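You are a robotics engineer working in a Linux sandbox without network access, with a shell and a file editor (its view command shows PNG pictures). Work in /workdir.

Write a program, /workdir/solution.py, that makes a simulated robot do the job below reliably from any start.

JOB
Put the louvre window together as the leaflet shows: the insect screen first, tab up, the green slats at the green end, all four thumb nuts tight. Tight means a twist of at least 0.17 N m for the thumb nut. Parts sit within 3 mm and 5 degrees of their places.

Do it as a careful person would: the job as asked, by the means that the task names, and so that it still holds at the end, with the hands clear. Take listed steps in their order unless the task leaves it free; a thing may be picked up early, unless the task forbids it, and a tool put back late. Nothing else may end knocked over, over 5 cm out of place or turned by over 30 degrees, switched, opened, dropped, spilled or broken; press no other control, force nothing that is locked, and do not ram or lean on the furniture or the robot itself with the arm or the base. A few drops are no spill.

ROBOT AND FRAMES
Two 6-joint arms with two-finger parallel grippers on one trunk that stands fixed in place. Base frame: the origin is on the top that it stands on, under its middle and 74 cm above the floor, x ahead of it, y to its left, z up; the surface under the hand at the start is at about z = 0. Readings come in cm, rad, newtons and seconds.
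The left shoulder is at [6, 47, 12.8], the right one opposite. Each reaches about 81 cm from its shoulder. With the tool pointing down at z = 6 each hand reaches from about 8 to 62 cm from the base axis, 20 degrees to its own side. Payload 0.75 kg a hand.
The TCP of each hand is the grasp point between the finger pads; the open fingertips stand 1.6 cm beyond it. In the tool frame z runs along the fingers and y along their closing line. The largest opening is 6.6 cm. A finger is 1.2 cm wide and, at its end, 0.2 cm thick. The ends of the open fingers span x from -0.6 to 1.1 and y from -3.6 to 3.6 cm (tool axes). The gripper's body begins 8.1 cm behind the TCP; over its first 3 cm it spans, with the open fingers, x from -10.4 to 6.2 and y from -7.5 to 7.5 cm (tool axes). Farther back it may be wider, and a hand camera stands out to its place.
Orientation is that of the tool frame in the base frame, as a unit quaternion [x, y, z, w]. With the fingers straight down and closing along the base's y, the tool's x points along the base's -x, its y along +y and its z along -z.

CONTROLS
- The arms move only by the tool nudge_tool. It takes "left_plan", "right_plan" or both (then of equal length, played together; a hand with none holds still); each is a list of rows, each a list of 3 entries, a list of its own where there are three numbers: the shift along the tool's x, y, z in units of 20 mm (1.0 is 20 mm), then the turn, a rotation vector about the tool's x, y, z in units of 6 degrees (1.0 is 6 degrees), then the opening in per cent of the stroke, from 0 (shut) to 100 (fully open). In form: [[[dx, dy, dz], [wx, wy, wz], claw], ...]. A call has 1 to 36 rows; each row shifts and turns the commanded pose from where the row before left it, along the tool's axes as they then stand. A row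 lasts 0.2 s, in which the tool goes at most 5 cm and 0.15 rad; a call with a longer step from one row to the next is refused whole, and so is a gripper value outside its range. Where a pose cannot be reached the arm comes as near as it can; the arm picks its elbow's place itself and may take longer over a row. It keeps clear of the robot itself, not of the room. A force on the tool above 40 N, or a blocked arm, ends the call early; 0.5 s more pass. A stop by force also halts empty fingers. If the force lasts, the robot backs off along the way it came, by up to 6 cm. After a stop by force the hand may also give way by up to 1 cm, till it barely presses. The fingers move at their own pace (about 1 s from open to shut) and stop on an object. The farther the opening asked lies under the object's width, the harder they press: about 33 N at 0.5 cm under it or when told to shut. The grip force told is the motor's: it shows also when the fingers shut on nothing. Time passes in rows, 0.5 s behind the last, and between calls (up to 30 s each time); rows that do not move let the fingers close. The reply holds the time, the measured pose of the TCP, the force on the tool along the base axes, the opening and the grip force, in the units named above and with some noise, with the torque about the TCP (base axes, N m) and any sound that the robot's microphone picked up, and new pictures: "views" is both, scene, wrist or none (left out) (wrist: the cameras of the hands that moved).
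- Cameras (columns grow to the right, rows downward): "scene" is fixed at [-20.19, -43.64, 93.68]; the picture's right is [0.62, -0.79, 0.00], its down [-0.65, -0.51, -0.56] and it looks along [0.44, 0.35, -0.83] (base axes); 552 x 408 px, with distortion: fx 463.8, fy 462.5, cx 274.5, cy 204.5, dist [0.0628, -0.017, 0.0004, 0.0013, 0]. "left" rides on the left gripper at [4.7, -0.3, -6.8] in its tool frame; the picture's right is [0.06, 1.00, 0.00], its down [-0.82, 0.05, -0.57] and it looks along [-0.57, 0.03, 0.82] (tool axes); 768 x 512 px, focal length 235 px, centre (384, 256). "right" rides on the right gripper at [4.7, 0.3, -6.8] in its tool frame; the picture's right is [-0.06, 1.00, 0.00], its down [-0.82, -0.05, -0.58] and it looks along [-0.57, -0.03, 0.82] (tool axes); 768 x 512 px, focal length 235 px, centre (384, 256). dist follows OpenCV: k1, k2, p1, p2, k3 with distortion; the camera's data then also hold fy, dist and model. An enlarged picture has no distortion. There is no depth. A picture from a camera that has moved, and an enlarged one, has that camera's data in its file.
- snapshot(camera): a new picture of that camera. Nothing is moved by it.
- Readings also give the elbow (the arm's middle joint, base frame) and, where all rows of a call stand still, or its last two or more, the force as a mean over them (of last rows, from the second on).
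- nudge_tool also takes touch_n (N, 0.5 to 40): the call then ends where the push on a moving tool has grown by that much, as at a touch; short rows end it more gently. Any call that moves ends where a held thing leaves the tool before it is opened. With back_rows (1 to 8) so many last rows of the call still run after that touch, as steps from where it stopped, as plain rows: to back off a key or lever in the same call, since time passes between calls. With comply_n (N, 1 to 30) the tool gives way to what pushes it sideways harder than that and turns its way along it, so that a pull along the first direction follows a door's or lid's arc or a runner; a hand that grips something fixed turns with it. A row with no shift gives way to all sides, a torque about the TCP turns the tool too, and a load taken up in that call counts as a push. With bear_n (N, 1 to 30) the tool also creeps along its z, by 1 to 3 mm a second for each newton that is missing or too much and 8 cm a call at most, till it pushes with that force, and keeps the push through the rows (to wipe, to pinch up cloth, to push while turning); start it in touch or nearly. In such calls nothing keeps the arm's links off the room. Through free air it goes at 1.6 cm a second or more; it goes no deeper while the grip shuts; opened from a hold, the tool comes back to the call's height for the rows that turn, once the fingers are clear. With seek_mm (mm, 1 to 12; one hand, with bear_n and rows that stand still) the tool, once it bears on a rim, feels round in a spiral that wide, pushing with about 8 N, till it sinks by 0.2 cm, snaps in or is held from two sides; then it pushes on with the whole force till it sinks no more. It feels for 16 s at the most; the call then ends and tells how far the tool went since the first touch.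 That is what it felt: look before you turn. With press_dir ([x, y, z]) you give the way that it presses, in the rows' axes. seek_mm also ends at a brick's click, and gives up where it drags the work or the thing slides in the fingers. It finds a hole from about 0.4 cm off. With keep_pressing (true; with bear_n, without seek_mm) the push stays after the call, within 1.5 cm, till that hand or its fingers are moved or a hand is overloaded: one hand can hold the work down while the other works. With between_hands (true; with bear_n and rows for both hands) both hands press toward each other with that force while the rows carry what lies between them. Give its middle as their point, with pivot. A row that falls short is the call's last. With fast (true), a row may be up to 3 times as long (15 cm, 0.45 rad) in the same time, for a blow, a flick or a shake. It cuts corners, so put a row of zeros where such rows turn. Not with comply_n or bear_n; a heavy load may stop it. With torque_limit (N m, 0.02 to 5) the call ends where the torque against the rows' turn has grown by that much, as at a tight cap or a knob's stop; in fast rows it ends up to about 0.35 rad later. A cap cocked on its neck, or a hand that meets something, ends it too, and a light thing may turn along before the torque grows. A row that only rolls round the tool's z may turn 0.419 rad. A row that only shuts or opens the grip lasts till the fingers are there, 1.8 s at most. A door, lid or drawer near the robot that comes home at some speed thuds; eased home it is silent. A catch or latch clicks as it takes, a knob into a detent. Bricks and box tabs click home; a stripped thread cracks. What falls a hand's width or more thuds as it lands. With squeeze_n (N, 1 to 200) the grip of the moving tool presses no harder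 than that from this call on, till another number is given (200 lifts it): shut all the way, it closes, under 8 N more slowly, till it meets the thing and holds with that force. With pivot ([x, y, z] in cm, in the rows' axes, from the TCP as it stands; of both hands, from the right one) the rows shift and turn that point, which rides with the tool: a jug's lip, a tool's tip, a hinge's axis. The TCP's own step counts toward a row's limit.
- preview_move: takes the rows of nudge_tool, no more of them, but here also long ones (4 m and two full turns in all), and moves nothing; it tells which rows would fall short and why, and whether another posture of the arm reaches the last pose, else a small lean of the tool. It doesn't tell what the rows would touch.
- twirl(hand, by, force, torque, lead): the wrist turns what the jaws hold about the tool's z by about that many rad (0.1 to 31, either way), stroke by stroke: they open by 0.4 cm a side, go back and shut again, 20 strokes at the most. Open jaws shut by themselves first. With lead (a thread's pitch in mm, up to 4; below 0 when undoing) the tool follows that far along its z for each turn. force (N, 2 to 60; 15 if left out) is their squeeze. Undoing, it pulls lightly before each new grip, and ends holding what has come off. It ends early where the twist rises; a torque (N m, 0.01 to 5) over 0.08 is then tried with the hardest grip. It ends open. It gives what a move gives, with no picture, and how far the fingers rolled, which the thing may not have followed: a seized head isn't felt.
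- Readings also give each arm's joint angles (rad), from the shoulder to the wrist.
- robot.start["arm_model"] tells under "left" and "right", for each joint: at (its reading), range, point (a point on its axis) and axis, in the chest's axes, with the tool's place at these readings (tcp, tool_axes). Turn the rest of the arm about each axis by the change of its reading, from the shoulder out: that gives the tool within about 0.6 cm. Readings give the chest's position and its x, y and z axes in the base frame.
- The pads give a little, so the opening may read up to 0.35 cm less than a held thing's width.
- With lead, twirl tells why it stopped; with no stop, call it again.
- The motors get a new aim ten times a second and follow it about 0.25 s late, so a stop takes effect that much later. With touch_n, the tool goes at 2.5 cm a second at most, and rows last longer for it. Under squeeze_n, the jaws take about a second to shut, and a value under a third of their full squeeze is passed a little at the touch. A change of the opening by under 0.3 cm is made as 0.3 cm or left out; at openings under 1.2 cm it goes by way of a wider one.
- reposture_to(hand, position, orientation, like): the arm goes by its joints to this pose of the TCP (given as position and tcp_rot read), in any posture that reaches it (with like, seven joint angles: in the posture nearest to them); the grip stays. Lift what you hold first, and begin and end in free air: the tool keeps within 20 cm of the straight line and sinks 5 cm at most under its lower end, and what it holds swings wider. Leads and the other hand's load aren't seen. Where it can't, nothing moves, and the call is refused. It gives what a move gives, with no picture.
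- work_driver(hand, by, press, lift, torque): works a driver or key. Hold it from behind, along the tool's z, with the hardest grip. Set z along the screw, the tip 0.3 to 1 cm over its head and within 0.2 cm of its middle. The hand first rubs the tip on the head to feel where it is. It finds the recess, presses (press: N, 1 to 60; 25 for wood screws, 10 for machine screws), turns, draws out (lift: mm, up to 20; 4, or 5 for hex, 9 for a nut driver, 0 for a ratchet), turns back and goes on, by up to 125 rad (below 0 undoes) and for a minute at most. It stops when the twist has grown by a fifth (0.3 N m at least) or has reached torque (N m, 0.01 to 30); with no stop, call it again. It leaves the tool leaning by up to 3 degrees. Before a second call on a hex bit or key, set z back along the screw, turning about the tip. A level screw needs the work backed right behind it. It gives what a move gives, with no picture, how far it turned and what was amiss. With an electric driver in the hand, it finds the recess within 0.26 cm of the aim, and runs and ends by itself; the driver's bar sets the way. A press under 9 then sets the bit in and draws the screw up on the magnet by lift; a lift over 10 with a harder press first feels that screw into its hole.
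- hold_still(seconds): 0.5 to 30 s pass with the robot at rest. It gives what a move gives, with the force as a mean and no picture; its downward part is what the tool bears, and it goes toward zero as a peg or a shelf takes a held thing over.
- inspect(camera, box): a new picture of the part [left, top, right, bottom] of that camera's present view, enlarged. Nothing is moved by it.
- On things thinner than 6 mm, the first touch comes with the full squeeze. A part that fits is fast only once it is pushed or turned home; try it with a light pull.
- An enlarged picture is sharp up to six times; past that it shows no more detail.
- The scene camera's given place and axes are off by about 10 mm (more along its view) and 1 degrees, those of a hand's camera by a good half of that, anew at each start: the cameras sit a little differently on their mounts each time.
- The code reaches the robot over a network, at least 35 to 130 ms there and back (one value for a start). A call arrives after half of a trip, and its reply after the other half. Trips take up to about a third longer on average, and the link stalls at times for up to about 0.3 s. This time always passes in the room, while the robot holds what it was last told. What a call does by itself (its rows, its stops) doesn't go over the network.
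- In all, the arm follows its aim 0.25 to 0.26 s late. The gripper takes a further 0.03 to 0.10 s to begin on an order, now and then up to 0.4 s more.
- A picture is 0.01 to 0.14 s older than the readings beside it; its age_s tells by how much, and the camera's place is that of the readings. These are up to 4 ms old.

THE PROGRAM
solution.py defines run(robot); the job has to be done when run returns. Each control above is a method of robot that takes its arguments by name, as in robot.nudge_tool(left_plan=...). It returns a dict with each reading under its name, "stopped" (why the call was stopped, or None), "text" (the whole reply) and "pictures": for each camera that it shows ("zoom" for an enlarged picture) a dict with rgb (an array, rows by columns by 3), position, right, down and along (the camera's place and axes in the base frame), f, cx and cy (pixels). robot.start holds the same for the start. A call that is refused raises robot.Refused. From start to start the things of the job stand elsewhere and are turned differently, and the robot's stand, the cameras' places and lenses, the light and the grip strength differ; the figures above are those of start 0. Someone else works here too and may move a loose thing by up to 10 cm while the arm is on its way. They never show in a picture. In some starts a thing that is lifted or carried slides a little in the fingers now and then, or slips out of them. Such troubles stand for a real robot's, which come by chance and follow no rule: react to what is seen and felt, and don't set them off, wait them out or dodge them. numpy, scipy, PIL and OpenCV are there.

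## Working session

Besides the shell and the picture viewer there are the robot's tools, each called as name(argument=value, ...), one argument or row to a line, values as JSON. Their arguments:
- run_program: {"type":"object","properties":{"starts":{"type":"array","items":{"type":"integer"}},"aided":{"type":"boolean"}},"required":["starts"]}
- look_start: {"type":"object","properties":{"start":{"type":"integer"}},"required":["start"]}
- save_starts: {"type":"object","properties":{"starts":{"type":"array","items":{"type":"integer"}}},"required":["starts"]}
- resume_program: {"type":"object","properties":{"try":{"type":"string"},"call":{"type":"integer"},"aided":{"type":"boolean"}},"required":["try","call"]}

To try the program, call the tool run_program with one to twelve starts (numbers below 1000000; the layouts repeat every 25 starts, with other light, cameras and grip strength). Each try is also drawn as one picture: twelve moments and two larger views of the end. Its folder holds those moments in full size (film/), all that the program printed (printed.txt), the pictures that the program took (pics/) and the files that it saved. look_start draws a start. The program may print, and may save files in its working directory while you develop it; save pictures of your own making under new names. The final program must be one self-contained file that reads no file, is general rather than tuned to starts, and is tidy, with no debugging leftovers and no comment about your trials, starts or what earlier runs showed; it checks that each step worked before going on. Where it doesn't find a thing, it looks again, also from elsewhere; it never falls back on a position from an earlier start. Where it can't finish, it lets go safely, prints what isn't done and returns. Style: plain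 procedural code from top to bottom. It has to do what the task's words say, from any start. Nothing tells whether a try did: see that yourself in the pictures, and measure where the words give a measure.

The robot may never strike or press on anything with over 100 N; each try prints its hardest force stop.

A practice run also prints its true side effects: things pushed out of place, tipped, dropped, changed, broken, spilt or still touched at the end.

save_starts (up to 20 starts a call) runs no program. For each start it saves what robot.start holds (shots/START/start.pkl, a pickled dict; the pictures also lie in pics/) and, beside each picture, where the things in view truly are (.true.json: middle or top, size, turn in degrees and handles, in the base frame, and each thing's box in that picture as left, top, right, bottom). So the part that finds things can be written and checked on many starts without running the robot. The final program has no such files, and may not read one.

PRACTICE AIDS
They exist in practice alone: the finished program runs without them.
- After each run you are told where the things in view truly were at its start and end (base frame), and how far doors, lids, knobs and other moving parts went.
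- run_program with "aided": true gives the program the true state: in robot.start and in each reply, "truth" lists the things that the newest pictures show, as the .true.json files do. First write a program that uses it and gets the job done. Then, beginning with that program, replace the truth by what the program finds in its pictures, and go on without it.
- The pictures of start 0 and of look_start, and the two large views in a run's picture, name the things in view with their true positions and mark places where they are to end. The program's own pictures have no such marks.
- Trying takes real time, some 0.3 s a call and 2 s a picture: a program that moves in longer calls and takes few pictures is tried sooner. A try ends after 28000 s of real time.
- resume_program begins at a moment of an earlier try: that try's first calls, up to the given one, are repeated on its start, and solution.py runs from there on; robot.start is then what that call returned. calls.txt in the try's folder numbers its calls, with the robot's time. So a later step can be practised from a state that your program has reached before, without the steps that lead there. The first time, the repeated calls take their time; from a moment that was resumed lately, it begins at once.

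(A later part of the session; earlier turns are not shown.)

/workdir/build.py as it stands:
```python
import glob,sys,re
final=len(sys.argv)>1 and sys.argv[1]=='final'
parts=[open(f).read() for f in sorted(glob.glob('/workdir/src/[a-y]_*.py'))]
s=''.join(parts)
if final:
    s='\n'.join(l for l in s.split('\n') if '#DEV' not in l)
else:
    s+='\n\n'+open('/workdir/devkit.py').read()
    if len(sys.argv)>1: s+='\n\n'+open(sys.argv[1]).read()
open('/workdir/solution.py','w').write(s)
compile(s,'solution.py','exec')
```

View /workdir/v/a.png

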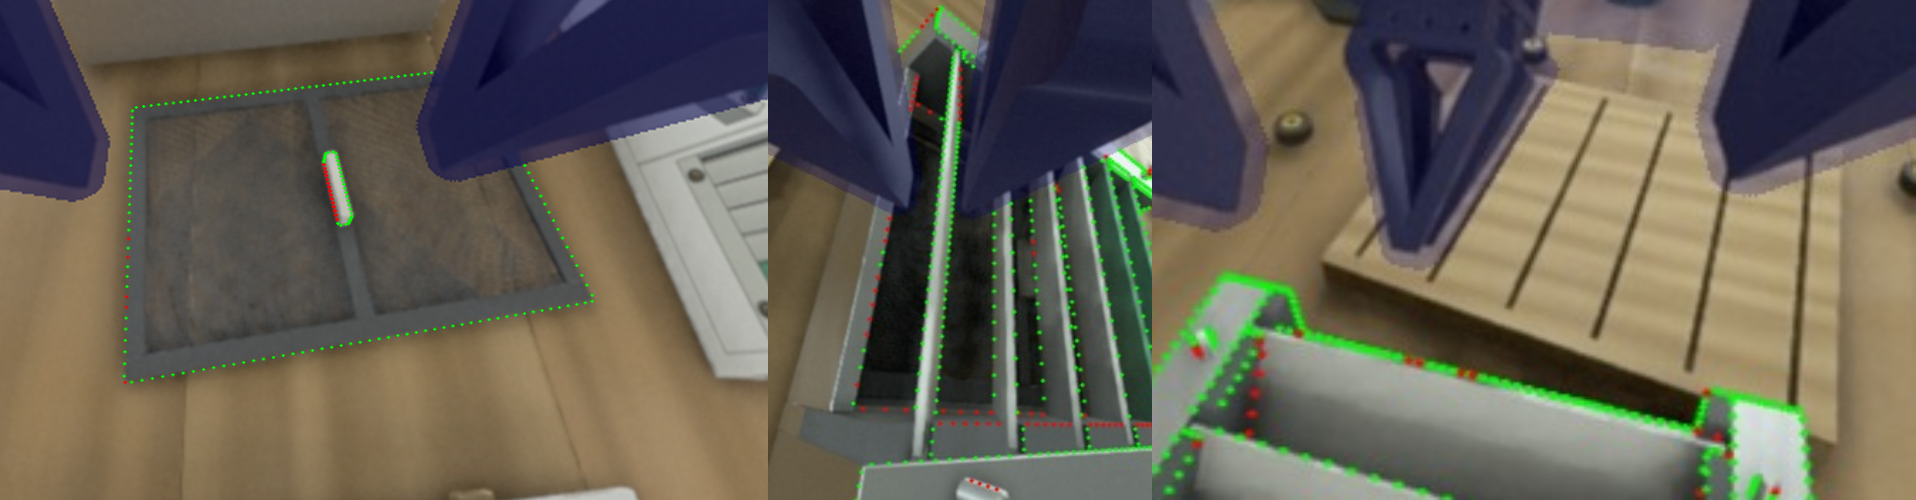

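```bash
cd /workdir && wc -l src/*.py devkit.py build.py && cat src/a_base.py src/b_shapes.py src/c_vision.py
```

```text
   61 src/a_base.py
  168 src/b_shapes.py
  201 src/c_vision.py
  247 src/d_arms.py
  151 src/e_seeing.py
  212 src/f_handling.py
  243 src/g_steps.py
   36 src/h_run.py
   48 devkit.py
   11 build.py
 1378 total
import cv2
import numpy as np
from scipy.optimize import least_squares
from scipy.spatial.transform import Rotation

# ---------------------------------------------------------------- geometry (cm, rad)

EX, EY, EZ = np.eye(3)
DEG = np.pi / 180


def turn(vector):
    return cv2.Rodrigues(np.array(vector, float))[0]


def rotvec(R):
    return Rotation.from_matrix(R).as_rotvec()


def pose(position=(0, 0, 0), R=np.eye(3)):
    T = np.eye(4)
    T[:3, :3], T[:3, 3] = R, position
    return T


def flat(x, y, yaw, z=0.0):
    return pose((x, y, z), turn(EZ * yaw))


def inv(T):
    return pose(-T[:3, :3].T @ T[:3, 3], T[:3, :3].T)


def apply(T, points):
    return np.asarray(points, float) @ T[:3, :3].T + T[:3, 3]


def shifted(T, by):
    return pose(T[:3, 3] + by, T[:3, :3])


def yaw_of(T):
    return np.arctan2(T[1, 0], T[0, 0])


def wrap(angle):
    return (angle + np.pi) % (2 * np.pi) - np.pi


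def unit(v):
    return v / np.maximum(np.linalg.norm(v, axis=-1, keepdims=True), 1e-9)


def gap(A, B):
    """Distance and angle between two poses."""
    return np.linalg.norm(A[:3, 3] - B[:3, 3]), np.linalg.norm(rotvec(A[:3, :3].T @ B[:3, :3]))


def between(A, B, share):
    R = A[:3, :3] @ turn(rotvec(A[:3, :3].T @ B[:3, :3]) * share)
    return pose(A[:3, 3] + (B[:3, 3] - A[:3, 3]) * share, R)


# ---------------------------------------------------------------- shapes of the parts

# An edge is sought as a step in one of these colour mixes; ANY takes a step of any colour.
ANY, BRIGHT, DARK, GREEN, GREY, BRASS = range(6)
MIXES = np.array([[0, 0, 0], [.1, .3, .6], [-.5, -.3, -.2], [-1.2, 1.2, 0], [-1, 0, 1.3], [1, .3, -1]])

FRAME_L, FRAME_W, FRAME_H = 13.3, 11.0, 7.2     # half length, half width, height; +x is the green end
BAR_IN, LINER_IN, LINER_FOOT = 8.8, 8.0, 2.3
RAIL_IN, RAIL_H, LEDGE_IN, LEDGE_H = 12.5, 4.45, 7.0, 0.5
STUD_X, STUD_Y, STUD_TOP = 10.0, 9.5, 8.8
GROOVE_PITCH, GROOVE_SLOPE, GROOVE_HALF = 3.9, 50 * DEG, 0.19
GROOVE_END = np.array([11.57, 0, 2.73])         # the bottom of the groove next to the green end
GROOVE_DOWN = np.array([np.cos(GROOVE_SLOPE), 0, -np.sin(GROOVE_SLOPE)])
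GROOVE_UP = np.array([np.sin(GROOVE_SLOPE), 0, np.cos(GROOVE_SLOPE)])
MOUTH = (-4.25, -3.3)                           # its lips along the frame, from its bottom
SLAT = (8.7, 0.15, 5.6)                         # half length, half thickness, height
BOARD_HALF, BOARD_H, SLOT_PITCH, SLOT_FOOT = (9.7, 12.2), 1.8, 4.2, 0.5
STRIP, STRIP_REST = (13.3, 1.55, 0.8), 1.2
SCREEN_L, SCREEN_W, SCREEN_H, SCREEN_RIM = 12.35, 7.85, 0.5, 1.0
TAB_HALF, TAB_TOP = (0.3, 2.0), 1.9
NUT_R, NUT_H, NUT_RING, HUB_H = 1.22, 1.6, 0.62, 0.45
PITCH, TIGHT = 0.1 / (2 * np.pi), 0.17          # the thread's cm a radian; N m


def line(a, b, faces, inside, mix, outline=False, step=0.5):
    """Sample rows of an edge: place, direction, two face normals, the side that the mix is high on."""
    a, b = np.array(a, float), np.array(b, float)
    count = max(1, round(np.linalg.norm(b - a) / step))
    places = a + np.outer((np.arange(count) + 0.5) / count, b - a)
    rest = np.concatenate([unit(b - a), faces[0], faces[-1], inside, [mix, outline]])
    return np.hstack([places, np.tile(rest, (count, 1))])


def prism(corners, low, high, mix, step=0.5):
    """The outline edges of an upright prism with corners in counter-clockwise order."""
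    corners = [np.array([x, y, 0.0]) for x, y in corners]
    rows = []
    for before, a, b in zip(np.roll(corners, 1, 0), corners, np.roll(corners, -1, 0)):
        out, last = unit(np.cross(b - a, EZ)), unit(np.cross(a - before, EZ))
        rows += [line(a + EZ * high, b + EZ * high, [out, EZ], -out - EZ, mix, True, step),
                 line(a + EZ * low, b + EZ * low, [out, -EZ], EZ - out, mix, True, step),
                 line(a + EZ * low, a + EZ * high, [out, last], -out - last, mix, True, step)]
    return rows


def oblong(half_x, half_y, x=0.0, y=0.0):
    return [(x + half_x, y + half_y), (x - half_x, y + half_y), (x - half_x, y - half_y), (x + half_x, y - half_y)]


def circle(radius, count, x=0.0, y=0.0):
    return [(x + radius * np.cos(a), y + radius * np.sin(a)) for a in np.arange(count) * 2 * np.pi / count]


def painted(corners, z, mix, sign=1, step=0.5):
    """The border of a level patch, with the mix high inside it (or outside, for sign -1)."""
    corners = [np.array([x, y, z]) for x, y in corners]
    return [line(a, b, [EZ], sign * np.cross(EZ, b - a), mix, False, step)
            for a, b in zip(corners, np.roll(corners, -1, 0))]


def shape(edges, boxes):
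    """Edges to look for, and boxes (low corner, high corner) that hide what is behind them."""
    return {"edges": np.vstack(edges), "boxes": np.sort(np.array(boxes, float), axis=1)}


def frame_shape():
    L, W, H = FRAME_L, FRAME_W, FRAME_H
    edges, boxes = [], []
    for s in (1, -1):
        side, bar, liner = s * EY, s * BAR_IN, s * LINER_IN
        boxes += [[(-L, liner, 0), (L, s * W, H)], [(-L, s * LEDGE_IN, 0), (L, liner, LEDGE_H)],
                  [(s * RAIL_IN, -LINER_IN, 0), (s * L, LINER_IN, RAIL_H)]]
        edges += [line((-L, s * W, H), (L, s * W, H), [EZ, side], -side, ANY),
                  line((-L, bar, H), (L, bar, H), [EZ], side, BRIGHT),
                  line((-L, s * W, 0), (L, s * W, 0), [side], EZ, ANY, step=1.5),
                  line((-RAIL_IN, liner, LINER_FOOT), (RAIL_IN, liner, LINER_FOOT), [-side], EZ, DARK, step=1),
                  line((-RAIL_IN, s * LEDGE_IN, LEDGE_H), (RAIL_IN, s * LEDGE_IN, LEDGE_H), [EZ], side, GREY, step=1)]
        for e in (1, -1):
            end = e * EX
            edges += [line((e * L, bar, H), (e * L, s * W, H), [EZ, end], -end, ANY, step=0.25),
                      line((e * L, liner, H), (e * L, bar, H), [EZ, end], -end, ANY, True, 0.25),
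                      line((e * L, s * W, 0), (e * L, s * W, H), [side, end], -end - side, ANY, True),
                      line((e * L, liner, RAIL_H), (e * L, liner, H), [-side, end], side - end, ANY, True)]
            edges += prism(circle(0.29, 8, e * STUD_X, s * STUD_Y), H + 0.2, STUD_TOP - 0.1, ANY, 0.35)[2::3]
        lip = L
        for k in range(6):
            foot = GROOVE_END + (-k * GROOVE_PITCH, liner, 0)
            for w in (1, -1):
                wall = foot + w * GROOVE_HALF * GROOVE_UP
                edges.append(line(wall, wall - 5.2 * GROOVE_DOWN, [-side], -w * GROOVE_UP, DARK, step=0.7))
            x = foot[0] + MOUTH[1]
            edges += [line((x, liner, H), (x, bar, H), [EZ], EX, ANY, step=0.25),
                      line((x, liner, H), (lip, liner, H), [EZ, -side], side, ANY)]
            lip = foot[0] + MOUTH[0]
    for e, mix in ((1, GREEN), (-1, GREY)):
        for x, face in ((e * L, e * EX), (e * RAIL_IN, -e * EX)):
            edges.append(line((x, -LINER_IN, RAIL_H), (x, LINER_IN, RAIL_H), [EZ, face], -face - EZ, mix, True))
    edges += [line((L, -LINER_IN, 0), (L, LINER_IN, 0), [EX], EZ, GREEN, step=1)]
    return shape(edges, boxes)


def screen_shape():
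    edges = prism(oblong(SCREEN_L, SCREEN_W), 0, SCREEN_H, ANY)
    edges += prism(oblong(*TAB_HALF), SCREEN_H, TAB_TOP, BRIGHT, 0.25)
    edges += [line((e * TAB_HALF[0], -TAB_HALF[1], SCREEN_H), (e * TAB_HALF[0], TAB_HALF[1], SCREEN_H),
                   [e * EX], EZ, BRIGHT, step=0.25) for e in (1, -1)]
    return shape(edges, [[(-SCREEN_L, -SCREEN_W, 0), (SCREEN_L, SCREEN_W, SCREEN_H)],
                         [(-TAB_HALF[0], -TAB_HALF[1], 0), (*TAB_HALF, TAB_TOP)]])


def slat_shape(mix):
    x, y, z = SLAT
    return shape(prism(oblong(x, y), 0, z, mix, 0.4), [[(-x, -y, 0), SLAT]])


def rack_shape(slats):
    """The board with these slats standing in it."""
    (x, y, z), standing = SLAT, {slat["number"]: slat["mix"] for slat in slats}
    edges, boxes = painted(oblong(*BOARD_HALF), BOARD_H, ANY, step=0.8), [[(-BOARD_HALF[0], -BOARD_HALF[1], 0), (*BOARD_HALF, BOARD_H)]]
    for number in range(6):
        across = slot(number)[1, 3]
        if number in standing:
            edges += prism(oblong(x, y, 0, across), BOARD_H, SLOT_FOOT + z, standing[number], 0.5)[::3]
            edges += prism(oblong(x, y, 0, across), BOARD_H, SLOT_FOOT + z, ANY, 0.5)[2::3]
            boxes.append([(-x, across - y, BOARD_H), (x, across + y, SLOT_FOOT + z)])
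        else:
            edges += painted(oblong(x + 0.2, y + 0.05, 0, across), BOARD_H, DARK, step=1.0)
    return shape(edges, boxes)


def slot(number):
    """The pose on the board of a slat in this slot."""
    return pose((0, (number - 2.5) * SLOT_PITCH, SLOT_FOOT))


def strip_shape():
    x, y, z = STRIP
    edges = prism(oblong(x, y), 0, z, BRIGHT, 0.4)
    for e in (1, -1):
        edges += painted(circle(0.41, 10, e * STUD_X), z, DARK)
    return shape(edges, [[(-x, -y, 0), STRIP]])


def nut_shape():
    edges = prism(circle(NUT_R, 20), HUB_H, NUT_H - 0.08, DARK)
    edges += painted(circle(NUT_RING, 20), NUT_H, BRASS)
    return shape(edges, [[(-x, -y, HUB_H), (x, y, NUT_H)] for x, y in ((0.85, 0.85), (1.15, 0.45), (0.45, 1.15))])


# One finger, with y counted outward from its tip's inner face: the edges of its outline, and convex pieces.
FINGER_EDGES = [((0.73, 0.23, 1.6), (1.55, 1.94, -2.36), EY), ((0.6, -0.03, 1.6), (-0.23, -0.03, 1.6), -EY),
                ((-0.23, -0.03, 1.6), (-2.36, 0.57, -4.34), -EY)]
FINGER_PIECES = [
    [(0.6, -0.03, 1.6), (-0.23, -0.03, 1.6), (0.73, 0.23, 1.6), (1.74, 0.45, -3.3), (1.74, 2.35, -3.3),
     (-2.9, 0.7, -5.8), (-2.9, 2.5, -5.8), (1.3, 0.7, -6), (1.3, 2.5, -6)],
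    [(x, y, z) for y in (0.55, 2.5) for x, z in ((1.2, -3.3), (1.95, -4.1), (2.3, -4.8), (2.3, -5.5), (2, -6.1), (0, -6))],
    [(x, y, z) for x in (-2.2, 2) for y in (0.65, 2.5) for z in (-5.9, -8.1)]]


def finger_shape(width):
    edges = []
    for side in (1, -1):
        for a, b, out in FINGER_EDGES:
            a, b = [(np.array(end) + EY * width / 2) * (1, side, 1) for end in (a, b)]
            edges += [line(a, b, [EX - EZ], -side * out, mix, step=0.07 if a[2] == b[2] else 0.25) for mix in (DARK, GREY)]
    return {"edges": np.vstack(edges), "boxes": []}


# ---------------------------------------------------------------- pictures

def project(view, points):
    """Pixel places and depths of points of the base frame."""
    local = apply(inv(view["T"]), points)
    depth = np.maximum(local[..., 2], 1e-3)
    return local[..., :2] / depth[..., None] * view["f"] + view["centre"], local[..., 2]


def finger_pieces(tool, width):
    return [apply(tool, (np.array(piece) + EY * width / 2) * (1, side, 1))
            for piece in FINGER_PIECES for side in (1, -1)]


def cover(view, pieces, margin):
    """Mask of the pixels that these convex pieces hide."""
    mask = np.zeros(view["image"].shape[:2], np.uint8)
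    for piece in pieces:
        pixels, depth = project(view, piece)
        if (depth > 0.5).sum() > 2:
            hull = cv2.convexHull(np.clip(pixels[depth > 0.5], -9000, 9000).astype(np.int32))
            cv2.fillConvexPoly(mask, hull, 1)
            cv2.polylines(mask, [hull], True, 1, 2 * margin + 1)
    return mask.astype(bool)


def hidden(eye, points, things):
    """Which points have a box of one of these things between them and the eye."""
    out = np.zeros(len(points), bool)
    for thing in things:
        into = inv(thing["T"])
        start, ray = apply(into, eye), (points - eye) @ into[:3, :3].T
        ray = np.where(np.abs(ray) < 1e-9, 1e-9, ray)
        for low, high in thing["shape"]["boxes"]:
            a, b = (low + 0.04 - start) / ray, (high - 0.04 - start) / ray
            enter, leave = np.minimum(a, b).max(1), np.maximum(a, b).min(1)
            out |= (enter < leave) & (enter < 1) & (leave > 0)
    return out


def visible_edges(view, thing, things):
    """Place, pixel, pixel normal (toward the high side) and colour mix of each edge sample in sight."""
    rows, R, eye = thing["shape"]["edges"], thing["T"][:3, :3], view["T"][:3, 3]
    places = apply(thing["T"], rows[:, :3])
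    sight = unit(eye - places)
    front = [np.sum(rows[:, k:k + 3] @ R.T * sight, 1) > 0 for k in (6, 9)]
    pixels, depth = project(view, places)
    height, width = view["mask"].shape
    keep = np.where(rows[:, 16] > 0, front[0] ^ front[1], front[0] | front[1]) & (depth > 1)
    keep &= (pixels > 3).all(1) & (pixels < (width - 4, height - 4)).all(1)
    keep &= np.linalg.norm(np.cross(rows[:, 3:6] @ R.T, sight), axis=1) > 0.2
    keep[keep] = ~view["mask"][pixels[keep, 1].astype(int), pixels[keep, 0].astype(int)]
    keep[keep] = ~hidden(eye, places[keep], things)
    rows, places, pixels = rows[keep], places[keep], pixels[keep]
    along = unit(project(view, places + 0.01 * rows[:, 3:6] @ R.T)[0] - pixels)
    normals = along[:, ::-1] * (1, -1)
    inward = project(view, places + 0.01 * rows[:, 12:15] @ R.T)[0] - pixels
    normals *= np.where(np.sum(inward * normals, 1) < 0, -1, 1)[:, None]
    return places, pixels, normals, rows[:, 15].astype(int)


def edge_candidates(view, pixels, normals, mixes, reach):
    """Offsets (pixels) and strengths (0 to 1) of the best colour steps across each sample."""
    steps = np.arange(-reach - 2, reach + 3)
    line_up = pixels[:, None] + steps[:, None] * normals[:, None]
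    profile = 0
    for aside in (-1.5, 0, 1.5):
        grid = (line_up + aside * (normals[:, None, ::-1] * (1, -1))).astype(np.float32)
        profile = profile + cv2.remap(view["image"], grid, None, cv2.INTER_CUBIC, borderMode=cv2.BORDER_REPLICATE) / 3
    blocked = cv2.remap(view["mask"].view(np.uint8), line_up.astype(np.float32), None, cv2.INTER_NEAREST, borderValue=1)
    slope = profile[:, 2:] - profile[:, :-2]
    step = np.where(mixes[:, None] == ANY, np.linalg.norm(slope, axis=2) * 0.58,
                    np.einsum("nkc,nc->nk", slope, MIXES[mixes]))
    before, here, after = step[:, :-2], step[:, 1:-1], step[:, 2:]
    contrast = np.maximum(here, 0) / (profile[:, 2:-2].mean(2) + 30)
    strength = np.where((here >= before) & (here > after) & (blocked[:, 2:-2] == 0),
                        contrast ** 2 / (contrast ** 2 + 0.1 ** 2), 0)
    offset = steps[2:-2] + 0.5 * (after - before) / np.maximum(2 * here - before - after, 1e-6)
    best = np.argsort(-strength, axis=1)[:, :2 + reach // 5]
    return np.clip(np.take_along_axis(offset, best, 1), -99, 99), np.take_along_axis(strength, best, 1)


def freedom(movers, about, shift, tilt):
    """Lets the movers go together, by about so much along and round the axes of the pose `about`."""
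    spread = np.concatenate([np.broadcast_to(shift, 3), np.broadcast_to(tilt, 3)])
    basis = np.kron(np.eye(2), about[:3, :3]) * spread
    return {"movers": movers, "origin": about[:3, 3].copy(), "basis": basis[:, spread > 0]}


def linearise(views, sought, things, freedoms, reach):
    """For all samples: how each freedom moves them across their edge, their candidates, and whose they are."""
    blocks = []
    for v, view in enumerate(views):
        axes, eye = view["T"][:3, :3], view["T"][:3, 3]
        for t, thing in enumerate(sought):
            places, pixels, normals, mixes = visible_edges(view, thing, things)
            if not len(places):
                continue
            depth = (places - eye) @ axes[:, 2]
            tip = -np.sum(normals * (pixels - view["centre"]), 1)
            pull = np.column_stack([normals * view["f"], tip]) @ axes.T / depth[:, None]
            columns = []
            for free in freedoms:
                sign = sum((mover is thing) - (mover is view) for mover in free["movers"])
                columns.append(sign * np.hstack([pull, np.cross(places - free["origin"], pull)]) @ free["basis"])
            offsets, strengths = edge_candidates(view, pixels, normals, mixes, reach)
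            blocks.append((np.hstack(columns), offsets, strengths, np.full(len(places), t), np.full(len(places), v)))
    return [np.concatenate(part) for part in zip(*blocks)]


def climb(rates, offsets, strengths, guesses, done, widths):
    """Moves each guess uphill while the catch round the edges narrows; gives guesses, scores and matches."""
    for width in widths:
        for _ in range(3):
            miss = offsets - (guesses @ rates.T)[:, :, None]
            match = strengths * np.exp(-0.5 * (miss / width) ** 2)
            weight = match / np.maximum(match.sum(2, keepdims=True), 1.0) / max(width, 1.2) ** 2
            normal = (rates.T * weight.sum(2)[:, None]) @ rates + np.eye(len(done))
            force = (weight * miss).sum(2) @ rates - guesses - done
            guesses = guesses + np.linalg.solve(normal, force[..., None])[..., 0]
    match = match.max(2)
    return guesses, match.sum(1) - 2 * ((guesses + done) ** 2).sum(1), match


def fit(views, sought, freedoms, others=(), reach=12):
    """Moves cameras and things within their freedoms till the edges of the sought things lie on those in the
    pictures. Gives, for each sought thing, the share of its edge samples that match and their number."""
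    things = list(sought) + list(others)
    done = np.zeros(sum(free["basis"].shape[1] for free in freedoms))
    rounds = [(reach, 24), (max(reach // 2, 4), 12), (4, 1), (3, 1)]
    for span, tries in rounds if reach > 4 else rounds[2:]:
        samples = linearise(views, sought, things, freedoms, span)
        if not samples:
            return [(0.0, 0)] * len(sought)
        rates, offsets, strengths, owner, _ = samples
        guesses = np.zeros((tries, len(done)))
        if tries > 1:
            cloud = np.random.default_rng(span).normal(size=(600, len(done)))
            cloud *= min(1.0, 0.4 * span / (np.sqrt(np.mean((cloud @ rates.T) ** 2)) + 1e-9))
            few = slice(None, None, max(1, len(rates) // 250))
            miss = offsets[few] - (cloud @ rates[few].T)[:, :, None]
            worth = (strengths[few] * np.exp(-0.5 * (miss / (span / 6)) ** 2)).max(2).sum(1)
            guesses[1:] = cloud[np.argsort(-worth)[:tries - 1]]
        widths = np.geomspace(span / 4, 1.0, 4) if tries > 1 else (1.0, 0.7)
        guesses, scores, match = climb(rates, offsets, strengths, guesses, done, widths)
        step, match = guesses[scores.argmax()], match[scores.argmax()]
        done += step
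        for free in freedoms:
            twist, step = free["basis"] @ step[:free["basis"].shape[1]], step[free["basis"].shape[1]:]
            R = turn(twist[3:])
            motion = pose(free["origin"] + twist[:3] - R @ free["origin"], R)
            for mover in free["movers"]:
                mover["T"] = motion @ mover["T"]
    return [(match[owner == t].sum() / max((owner == t).sum(), 1), int((owner == t).sum())) for t in range(len(sought))]


def search(view, thing, centre, radius, yaws, count, slack=1):
    """Likely poses of a level thing round a centre, from its top edges in the picture redrawn as a plan."""
    cell, rows, z = 0.25, thing["shape"]["edges"], thing["T"][2, 3]
    rows = rows[np.abs(rows[:, 5]) < 0.1]
    top, band = {"screen": (SCREEN_H, 0.02), "frame": (FRAME_H + 0.2, 0.7)}.get(thing["kind"], (rows[:, 2].max(), 0.02))
    rows = rows[np.abs(rows[:, 2] - top) < band]
    rows = rows[::max(1, len(rows) // 70)]
    rim, size = int(np.linalg.norm(rows[:, :2], axis=1).max() / cell) + 2, 2 * int(radius / cell) + 1
    axis = (np.arange(size + 2 * rim) - rim - size // 2) * cell
    ground = np.stack(np.broadcast_arrays(centre[0] + axis, centre[1] + axis[:, None], z + top), 2)
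    pixels, depth = project(view, ground)
    pixels = np.clip(pixels, -9, 9000).astype(np.float32)
    plan = cv2.remap(cv2.GaussianBlur(view["image"], (0, 0), 1.0), pixels, None, cv2.INTER_LINEAR)
    unseen = cv2.remap(view["mask"].view(np.uint8), pixels, None, cv2.INTER_NEAREST, borderValue=1) | (depth < 1)
    unseen = cv2.dilate(unseen, np.ones((3, 3))) > 0
    level = cv2.blur(plan.mean(2), (3, 3))[..., None] + 30
    slopes = [cv2.Sobel(plan, -1, *order) / 4 / level for order in ((1, 0), (0, 1))]
    steps, found = {}, []
    for yaw in yaws:
        R = turn(EZ * yaw)
        across = np.cross(EZ, rows[:, 3:6])
        across = across * np.sign(np.sum(across * rows[:, 12:15], 1))[:, None] @ R.T
        ways = np.rint(np.arctan2(across[:, 1], across[:, 0]) / np.pi * 8).astype(int) % 16
        score = 0
        for (x, y, _), way, mix in zip(np.rint(rows[:, :3] @ R.T / cell).astype(int) + rim, ways, rows[:, 15]):
            if (way, mix) not in steps:
                c, s = np.cos(way * np.pi / 8), np.sin(way * np.pi / 8)
                along, aside = c * slopes[0] + s * slopes[1], c * slopes[1] - s * slopes[0]
                along, aside = [np.linalg.norm(slope, axis=2) * 0.58 if mix == ANY else slope @ MIXES[int(mix)]
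                                for slope in (along, aside)]
                step = np.where(unseen, 0, np.maximum(along - 1.5 * np.abs(aside), 0)).astype(np.float32) ** 2
                step = cv2.dilate(step / (step + 0.15 ** 2), np.ones((2 * slack + 1, 2 * slack + 1)))
                steps[way, mix] = np.where(unseen, np.float32(0.3), step)
            score = score + steps[way, mix][y:y + size, x:x + size]
        score = cv2.GaussianBlur(score / len(rows), (0, 0), slack)
        peaks = np.argwhere((score == cv2.dilate(score, np.ones((7, 7)))) & (score > 0.36))
        found += [(score[y, x], flat(centre[0] + axis[x + rim], centre[1] + axis[y + rim], yaw, z)) for y, x in peaks]
    best = []
    for _, T in sorted(found, key=lambda item: -item[0])[:600]:
        if len(best) < count and all(np.abs(apply(T, rows[::9, :3]) - apply(other, rows[::9, :3])).max() > 1.5
                                     and (thing["kind"] != "nut" or gap(T, other)[0] > 1.5) for other in best):
            best.append(T)
    return best
```

```bash
cd /workdir && cat src/d_arms.py src/e_seeing.py
```

```text
# ---------------------------------------------------------------- arms

JOINTS = [0, 1, 3, 4, 5, 6]
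DOWN = np.diag([-1.0, 1.0, -1.0])
TIPS, STROKE = 1.6, 6.6                         # fingertips beyond the TCP, largest opening
STRAIGHTEST_ELBOW = 0.45


def new_arm(robot, name):
    model, start = robot.start["arm_model"][name], robot.start
    arm = {key: np.array(model[key], float)[JOINTS] for key in ("at", "point", "axis", "range")}
    arm["axis"] = unit(arm["axis"])
    arm["range"][2, 0] = STRAIGHTEST_ELBOW
    arm.update(robot=robot, name=name, side=1 if name == "left" else -1, held=None, opening=100.0,
               chest=pose(start["chest position"]), errors=np.zeros(9), learnt=np.zeros((2, 6)),
               home=pose(model["tcp"], Rotation.from_matrix(np.array(model["tool_axes"]).T).as_matrix()))
    take_reading(arm, start)
    arm["aim"], arm["command"] = arm["q"], forward(arm, arm["q"])[0]
    arm["shoulder"] = apply(arm["chest"], arm["point"][1])
    return arm


def forward(arm, q):
    """The tool pose that these joint angles read as, and its Jacobian."""
    T, axes, points = arm["chest"], [], []
    for axis, point, angle in zip(arm["axis"], arm["point"], q - arm["at"]):
        axes.append(T[:3, :3] @ axis)
        points.append(apply(T, point))
        R = turn(axis * angle)
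        T = T @ pose(point - R @ point, R)
    T = T @ arm["home"]
    return T, np.hstack([np.cross(axes, T[:3, 3] - points), axes]).T


def twist(A, B):
    """The shift and turn, in base axes, that lead from pose A to pose B."""
    return np.concatenate([B[:3, 3] - A[:3, 3], rotvec(B[:3, :3] @ A[:3, :3].T)])


def solve(arm, T, q):
    for _ in range(40):
        now, J = forward(arm, q)
        miss = twist(now, T)
        if np.abs(miss).max() < 2e-4:
            return q
        step = np.linalg.lstsq(J, miss, rcond=None)[0]
        q = q + step / max(1, np.abs(step).max() / 0.3)
    return None


def true_pose(arm, q, errors=None):
    """Where the tool really is; the errors are six joint offsets and a shift of the arm's foot."""
    errors = arm["errors"] if errors is None else errors
    return shifted(forward(arm, q + errors[:6])[0], errors[6:9])


def joints_for(arm, T, near=None):
    """The joint readings at which the tool is really at T, or None if that is out of reach."""
    offsets = arm["errors"][:6]
    q = solve(arm, shifted(T, -arm["errors"][6:]), (arm["q"] if near is None else near) + offsets)
    if q is not None and (q - offsets > arm["range"][:, 0]).all() and (q - offsets < arm["range"][:, 1] - 0.03).all():
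        return q - offsets
    return None


def take_reading(arm, reply):
    name = arm["name"]
    angles = np.array(reply[name + "_joint angles"])[JOINTS]
    q = solve(arm, pose(reply[name + "_position"], Rotation.from_quat(reply[name + "_tcp_rot"]).as_matrix()), angles)
    arm["q"] = angles if q is None or np.abs(q - angles).max() > 0.01 else q
    arm["tool"], arm["width"] = true_pose(arm, arm["q"]), reply[name + "_width"]
    if arm["held"]:
        arm["held"]["T"] = arm["tool"] @ arm["grip"]


def lag(arm, q, way):
    """How far each joint comes to rest from its aim, going up (way 1) or down (way -1)."""
    radius = np.linalg.norm(forward(arm, q)[1][:3, 0])
    rising = np.array([-5, 0, -3, -4, -5, -6]) / 1000 + arm["learnt"][0]
    falling = np.array([5, 0.92 * radius, 14, 4, 6, 6]) / 1000 + arm["learnt"][1]
    return np.where(way > 0, rising, falling)


def rows_to(arm, T):
    start, (distance, angle) = arm["command"], gap(arm["command"], T)
    count, rows = max(1, int(np.ceil(max(distance / 4.5, angle / 0.14)))), []
    for k in range(1, count + 1):
        there = between(start, T, k / count)
        step, arm["command"] = inv(arm["command"]) @ there, there
        rows.append([(step[:3, 3] / 2).tolist(), (rotvec(step[:3, :3]) / DEG / 6).tolist(), arm["opening"]])
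    return rows


def still_rows(arm, count):
    return [[[0, 0, 0], [0, 0, 0], arm["opening"]]] * count


def note_reply(arm, reply):
    """Takes the readings over; after a stop the arm holds still where it is."""
    take_reading(arm, reply)
    take_reading(arm["other"], reply)
    if reply["stopped"]:
        arm["aim"] = idle_aim(arm)
        arm["command"] = forward(arm, arm["aim"])[0]
        dev_log("STOP", arm["name"], reply["stopped"]) #DEV
    dev_reply(arm, reply) #DEV
    return reply


def send(arm, rows, **options):
    for first in range(0, len(rows), 36):
        plan = {arm["name"] + "_plan": rows[first:first + 36]}
        reply = note_reply(arm, arm["robot"].nudge_tool(**plan, **options))
        if reply["stopped"]:
            break
    return reply


def follow(arm, path, free=True, rest=0, **options):
    """Takes the tool through these true poses, one a row, with each joint led by its friction lag."""
    q = stuck = arm["q"]
    aim = np.clip(arm["aim"], q - lag(arm, q, -1), q - lag(arm, q, 1))
    way, run, aims = np.zeros(6), np.zeros(6), []
    for goal in path:
        q = joints_for(arm, goal, q)
        if q is None:
            raise RuntimeError(f"the {arm['name']} hand cannot reach {goal[:3, 3].round(1)}")
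        onward = np.sign(q - stuck) == way
        moving = onward | (np.abs(q - stuck) > 0.0012)
        run = np.where(moving & ~onward, 0, run) + moving * np.abs(q - stuck)
        way = np.where(moving, np.sign(q - stuck), way)
        aim, stuck = np.where(moving, q - lag(arm, q, way), aim), np.where(moving, q, stuck)
        aims.append(aim)
    arm["aim"] = aim
    rows = [row for aim in aims for row in rows_to(arm, forward(arm, aim)[0])]
    reply = send(arm, rows + still_rows(arm, rest), **options)
    if free and not reply["stopped"]:
        miss = np.where(run > 0.006, np.clip(arm["q"] - stuck, -0.015, 0.015), 0)
        arm["learnt"] = np.clip(arm["learnt"] + miss * np.where([way > 0, way < 0], 0.5, 0.25), -0.025, 0.025)
    return reply


def straight(A, B, step=2.0):
    """Poses along a straight line, eased at both ends."""
    distance, angle = gap(A, B)
    count = int(np.ceil(max(distance / step, angle / min(0.09, step / 15)))) + 1
    shares = np.arange(1, count + 1) / count
    return [between(A, B, share - 0.1 * np.sin(2 * np.pi * share)) for share in shares]


def move(arm, *goals, step=2.0, **options):
    starts = [arm["tool"], *goals]
    return follow(arm, [T for A, B in zip(starts, goals) for T in straight(A, B, step)], **options)


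def idle_aim(arm):
    """The aim that pulls no joint either way."""
    return arm["q"] - (lag(arm, arm["q"], 1) + lag(arm, arm["q"], -1)) / 2


def relax(arm):
    arm["aim"] = idle_aim(arm)
    return send(arm, rows_to(arm, forward(arm, arm["aim"])[0]))


def resync(arm):
    """Gives the arm an absolute aim where it is, as the relative rows drift; for free air only."""
    aim = idle_aim(arm)
    T = forward(arm, aim)[0]
    try:
        reply = arm["robot"].reposture_to(hand=arm["name"], position=T[:3, 3].tolist(), like=np.insert(aim, 2, 0).tolist(),
                                          orientation=Rotation.from_matrix(T[:3, :3]).as_quat().tolist())
    except arm["robot"].Refused:
        dev_log("NOTE resync refused", arm["name"], arm["tool"][:3, 3], arm["q"]) #DEV
        DEV["calls"] += 1 #DEV
        return
    arm["aim"], arm["command"], arm["learnt"] = aim, T, arm["learnt"] - 0.5 * arm["learnt"].mean(0)
    note_reply(arm, reply)


def upright(x, y, z, yaw, lean=0.0):
    """A tool pose whose camera looks along `yaw`, with the fingers leaning that way from straight down."""
    return pose((x, y, z), turn(EZ * yaw) @ turn(-EY * lean) @ DOWN)


def in_reach(arm, T):
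    """This pose, leant away from the shoulder and drawn in as far as the arm needs to get there."""
    out = unit((T[:3, 3] - arm["shoulder"]) * (1, 1, 0))
    for k in range(30):
        R = turn(np.cross(out, EZ) * min(k, 12) * 2.5 * DEG) @ T[:3, :3]
        leant = pose(T[:3, 3] - out * max(k - 12, 0), R)
        if np.linalg.norm(leant[:3, 3] - 20 * R[:, 2] - arm["shoulder"]) < 59.0:
            break
    return leant


def travel(arm, goal, height=15.0):
    """Goes up to a safe height, over and down to the goal; the wrist turns the way its range allows."""
    start = arm["tool"]
    top = max(height, goal[2, 3])
    raised = shifted(start, EZ * max(top - start[2, 3], 0) * (start[2, 3] < height))
    over = shifted(goal, EZ * (top - goal[2, 3]))
    path = [in_reach(arm, T) for T in straight(start, raised)] if start[2, 3] < height - 0.5 else []
    first, last = joints_for(arm, in_reach(arm, raised)), posture(arm, in_reach(arm, over))
    if first is None or last is None:
        raise RuntimeError(f"the {arm['name']} hand has no way to {goal[:3, 3].round(1)}")
    count = max(len(straight(raised, over)), int(np.abs(last - first).max() / 0.09))
    for share in np.arange(1, count + 1) / count:
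        share -= 0.1 * np.sin(2 * np.pi * share)
        R = true_pose(arm, first + (last - first) * share)[:3, :3]
        path.append(in_reach(arm, pose(clear_of_foot(arm, between(raised, over, share)[:3, 3], goal, start), R)))
    if top - goal[2, 3] > 0.1:
        path += [in_reach(arm, T) for T in straight(over, goal)[:-1]] + [goal]
    if not follow(arm, path)["stopped"]:
        resync(arm)


def clear_of_foot(arm, point, *ends):
    """Pushes a point of a path out to where the hand passes well clear of the arm's own foot."""
    least = min([22.0] + [np.linalg.norm((T[:3, 3] - arm["shoulder"])[:2]) for T in ends])
    out = (point - arm["shoulder"]) * (1, 1, 0)
    return point + unit(out) * max(least - np.linalg.norm(out), 0)


def posture(arm, T):
    """Joint angles for a pose with the elbow up, or None if that is out of reach."""
    out, sense = T[:3, 3] - 20 * T[:3, 2] - arm["shoulder"], arm["axis"][0, 2]
    bearing, yaw = np.arctan2(out[1], out[0]), np.arctan2(-T[1, 0] - T[0, 1], T[1, 1] - T[0, 0])
    return joints_for(arm, T, np.array([sense * bearing, 0.1, 1.5, 0, 1.4, sense * wrap(bearing - yaw)]))


def roll(arm, to, step=0.4, **options):
    """Turns the last joint alone to this angle."""
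    angle = to - arm["aim"][5]
    count = max(1, int(np.ceil(abs(angle) / step)))
    arm["aim"] = arm["aim"] + angle * np.eye(6)[5]
    about = angle * np.sign(arm["axis"][5] @ arm["home"][:3, 2])
    arm["command"] = arm["command"] @ flat(0, 0, about)
    return send(arm, [[[0, 0, 0], [0, 0, about / count / DEG / 6], arm["opening"]]] * count, **options)


def set_grip(arm, width, **options):
    """Opens or shuts the fingers to this width."""
    arm["opening"] = float(np.clip(width / STROKE * 100, 0, 100))
    return send(arm, still_rows(arm, 2), **options)


# ---------------------------------------------------------------- looking with the hand cameras

def picture_view(picture):
    R = Rotation.from_matrix(np.array([picture["right"], picture["down"], picture["along"]]).T).as_matrix()
    image = cv2.GaussianBlur(np.asarray(picture["rgb"], np.float32), (0, 0), 0.6)
    return {"T": pose(picture["position"], R), "f": picture["f"], "image": image,
            "centre": np.array([picture["cx"], picture["cy"]]) - 0.5, "mask": np.zeros(image.shape[:2], bool)}


def look(*arms):
    """One view from each of these hands, with the pixels that the robot hides masked."""
    reply = arms[0]["robot"].nudge_tool(**{arm["name"] + "_plan": still_rows(arm, 1) for arm in arms}, views="wrist")
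    note_reply(arms[0], reply)
    views = []
    for arm in arms:
        view, other = picture_view(reply["pictures"][arm["name"]]), arm["other"]
        view.update(T=arm["tool"] @ arm["mount"], tool=arm["tool"], q=arm["q"], width=arm["width"])
        body = apply(other["tool"], [(x, y, z) for x, y in oblong(7.5, 5.5, -1.5) for z in (-8.1, -20)])
        view["mask"] = (cover(view, finger_pieces(arm["tool"], arm["width"]), 5)
                        | cover(view, finger_pieces(other["tool"], other["width"]) + [body], 3))
        views.append(view)
    return views


def find_mount(arm, views):
    """Places the camera on its hand by the outline of the fingers in these pictures."""
    fingers, best = {"T": np.eye(4), "shape": finger_shape(views[0]["width"])}, (0.0, arm["mount"])
    for depth in (0, -1, 1):
        T = arm["mount"] @ pose(EZ * depth)
        trial = [dict(view, T=T, mask=np.zeros_like(view["mask"])) for view in views]
        fit(trial, [fingers], [freedom(trial, T, 0.6, 0)], reach=50)
        share = fit(trial, [fingers], [freedom(trial, trial[0]["T"], 0.2, 0.5 * DEG)], reach=8)[0][0]
        best = max(best, (share, trial[0]["T"]), key=lambda item: item[0])
    dev_log("mount", arm["name"], best[0], best[1][:3, 3]) #DEV
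    arm["mount"] = best[1]


def viewpoint(target, yaw, dip, distance):
    """The tool pose from which the camera sees the target just below the fingertips."""
    T = upright(0, 0, 0, yaw, np.pi / 2 - dip - 20 * DEG)
    sight = turn(EZ * yaw) @ (np.cos(dip), 0, -np.sin(dip))
    return shifted(T, target - distance * sight - apply(T, (4.7, 0, -6.8)))


def level_freedom(things, shift, spin):
    return freedom(things, things[0]["T"], (shift, shift, 0), (0, 0, spin))


def merit(result):
    """One figure for a fit: matched edge samples, less the share that any pose would match."""
    return (result[0] - 0.45) * result[1] ** 0.75


def best_fit(view, thing, guesses, others=(), play=(0.15, 0.3 * DEG), reach=12):
    """Tries the thing at each guess; gives the best result, with the poses of the thing and of the camera."""
    best = ((0.0, 0), thing["T"], view["T"])
    for guess in guesses:
        eye, trial = dict(view), dict(thing, T=guess)
        spin = 0 if thing["kind"] == "nut" else 3 * DEG
        freedoms = [level_freedom([trial], 0.6, spin), freedom([eye], view["tool"], *play)]
        result = fit([eye], [trial], freedoms, others, reach)[0]
        if result[1] and (not best[0][1] or merit(result) > merit(best[0])):
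            best = (result, trial["T"], eye["T"])
    return best


def frame_in_view(view, frame, known, play):
    """The fit of the frame in one view, tried end for end and a groove's pitch to either side."""
    reach = 24 if play[0] > 0.3 else 12
    best = best_fit(view, frame, [frame["T"]] if known else [], (), play, reach)
    if best[0][0] < 0.62:
        centre = frame["T"][:2, 3]
        guesses = search(view, frame, centre, 22, np.arange(-90, 90, 4) * DEG, 4, 2)
        best = best_fit(view, frame, guesses + [T @ flat(0, 0, np.pi) for T in guesses], (), play, reach)
    turns = [best[1] @ flat(k * GROOVE_PITCH, 0, end) for k in (0, 1, -1) for end in (0, np.pi)]
    return best_fit(dict(view, T=best[2]), frame, turns, (), play, 6)


def fit_errors(arms, sightings, frame):
    """Solves for the arms' joint offsets, the tilt of their cameras and the frame's place, from sightings of
    the frame: (arm, joint angles, camera pose relative to the frame)."""
    def mount(arm, tilt):
        return pose(EZ * TIPS, turn(tilt)) @ pose(-EZ * TIPS) @ arm["mount"]

    def misses(x):
        out = [x[:24] / np.tile([2 * DEG] * 6 + [0.1] * 3 + [0.4 * DEG] * 3, 2)]
        for arm, q, camera in sightings:
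            own = x[:12] if arm is arms[0] else x[12:24]
            seen = flat(*x[24:]) @ camera @ inv(mount(arm, own[9:]))
            out.append(twist(true_pose(arm, q, own[:9]), seen) / ([0.1] * 3 + [0.25 * DEG] * 3))
        return np.concatenate(out)

    x = np.concatenate([np.zeros(24), frame["T"][:2, 3], [yaw_of(frame["T"])]])
    x = least_squares(misses, x, loss="soft_l1", f_scale=2, x_scale="jac").x
    frame["T"] = flat(*x[24:])
    for arm, own in zip(arms, (x[:12], x[12:24])):
        arm["errors"], arm["tilted mount"] = own[:9], mount(arm, own[9:])
        arm["tool"] = true_pose(arm, arm["q"])
    return np.abs(misses(x)[24:]).reshape(-1, 6).max(1)


def park(arm):
    travel(arm, upright(24, 36 * arm["side"], 22, 0), 20)


def calibrate(arms, frame):
    """Finds the frame, and from views of it in several postures learns how each arm errs."""
    sightings = []
    for arm in arms[::-1]:
        park(arm["other"])
        inward, seen, views = -arm["side"], 0, []
        for yaw, dip, distance in ((0, 70, 31), (90, 60, 30), (45, 45, 38), (90, 40, 42), (0, 55, 27), (125, 60, 30),
                                   (60, 70, 34), (20, 50, 36)):
            if seen == 6:
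                break
            goal = viewpoint(frame["T"][:3, 3] + EZ * 5, inward * yaw * DEG, dip * DEG, distance)
            travel(arm, in_reach(arm, goal), 18)
            view = look(arm)[0]
            views.append(view)
            play = (0.2, 0.8 * DEG) if seen > 1 else (0.6, 2.5 * DEG)
            result, place, camera = frame_in_view(view, frame, bool(sightings), play)
            dev_log("frame seen", arm["name"], result, place[:2, 3], yaw_of(place) / DEG) #DEV
            dev_draw([dict(view, T=camera)], [dict(frame, T=place)]) #DEV
            if result[0] < 0.55 or result[1] < 200:
                continue
            if not sightings:
                frame["T"] = place
            sightings.append((arm, view["q"], inv(place) @ camera))
            seen += 1
            fit_errors(arms, sightings, frame)
        if seen < 3:
            raise RuntimeError("the frame was not found")
        find_mount(arm, views[:4])
    worst = fit_errors(arms, sightings, frame)
    dev_log("calibrated", worst, [(arm["errors"][:6] / DEG, arm["errors"][6:]) for arm in arms], frame["T"][:2, 3], yaw_of(frame["T"]) / DEG) #DEV
    for arm in arms:
        arm["mount"] = arm["tilted mount"]


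def wake(robot):
    """The two arms, with their cameras placed by the fingers in the first pictures."""
    arms = [new_arm(robot, name) for name in ("left", "right")]
    for arm, other in zip(arms, arms[::-1]):
        view = dict(picture_view(robot.start["pictures"][arm["name"]]), width=arm["width"])
        arm["other"], arm["mount"] = other, inv(arm["tool"]) @ view["T"]
        find_mount(arm, [view])
    for arm in arms:
        resync(arm)
    return arms
```

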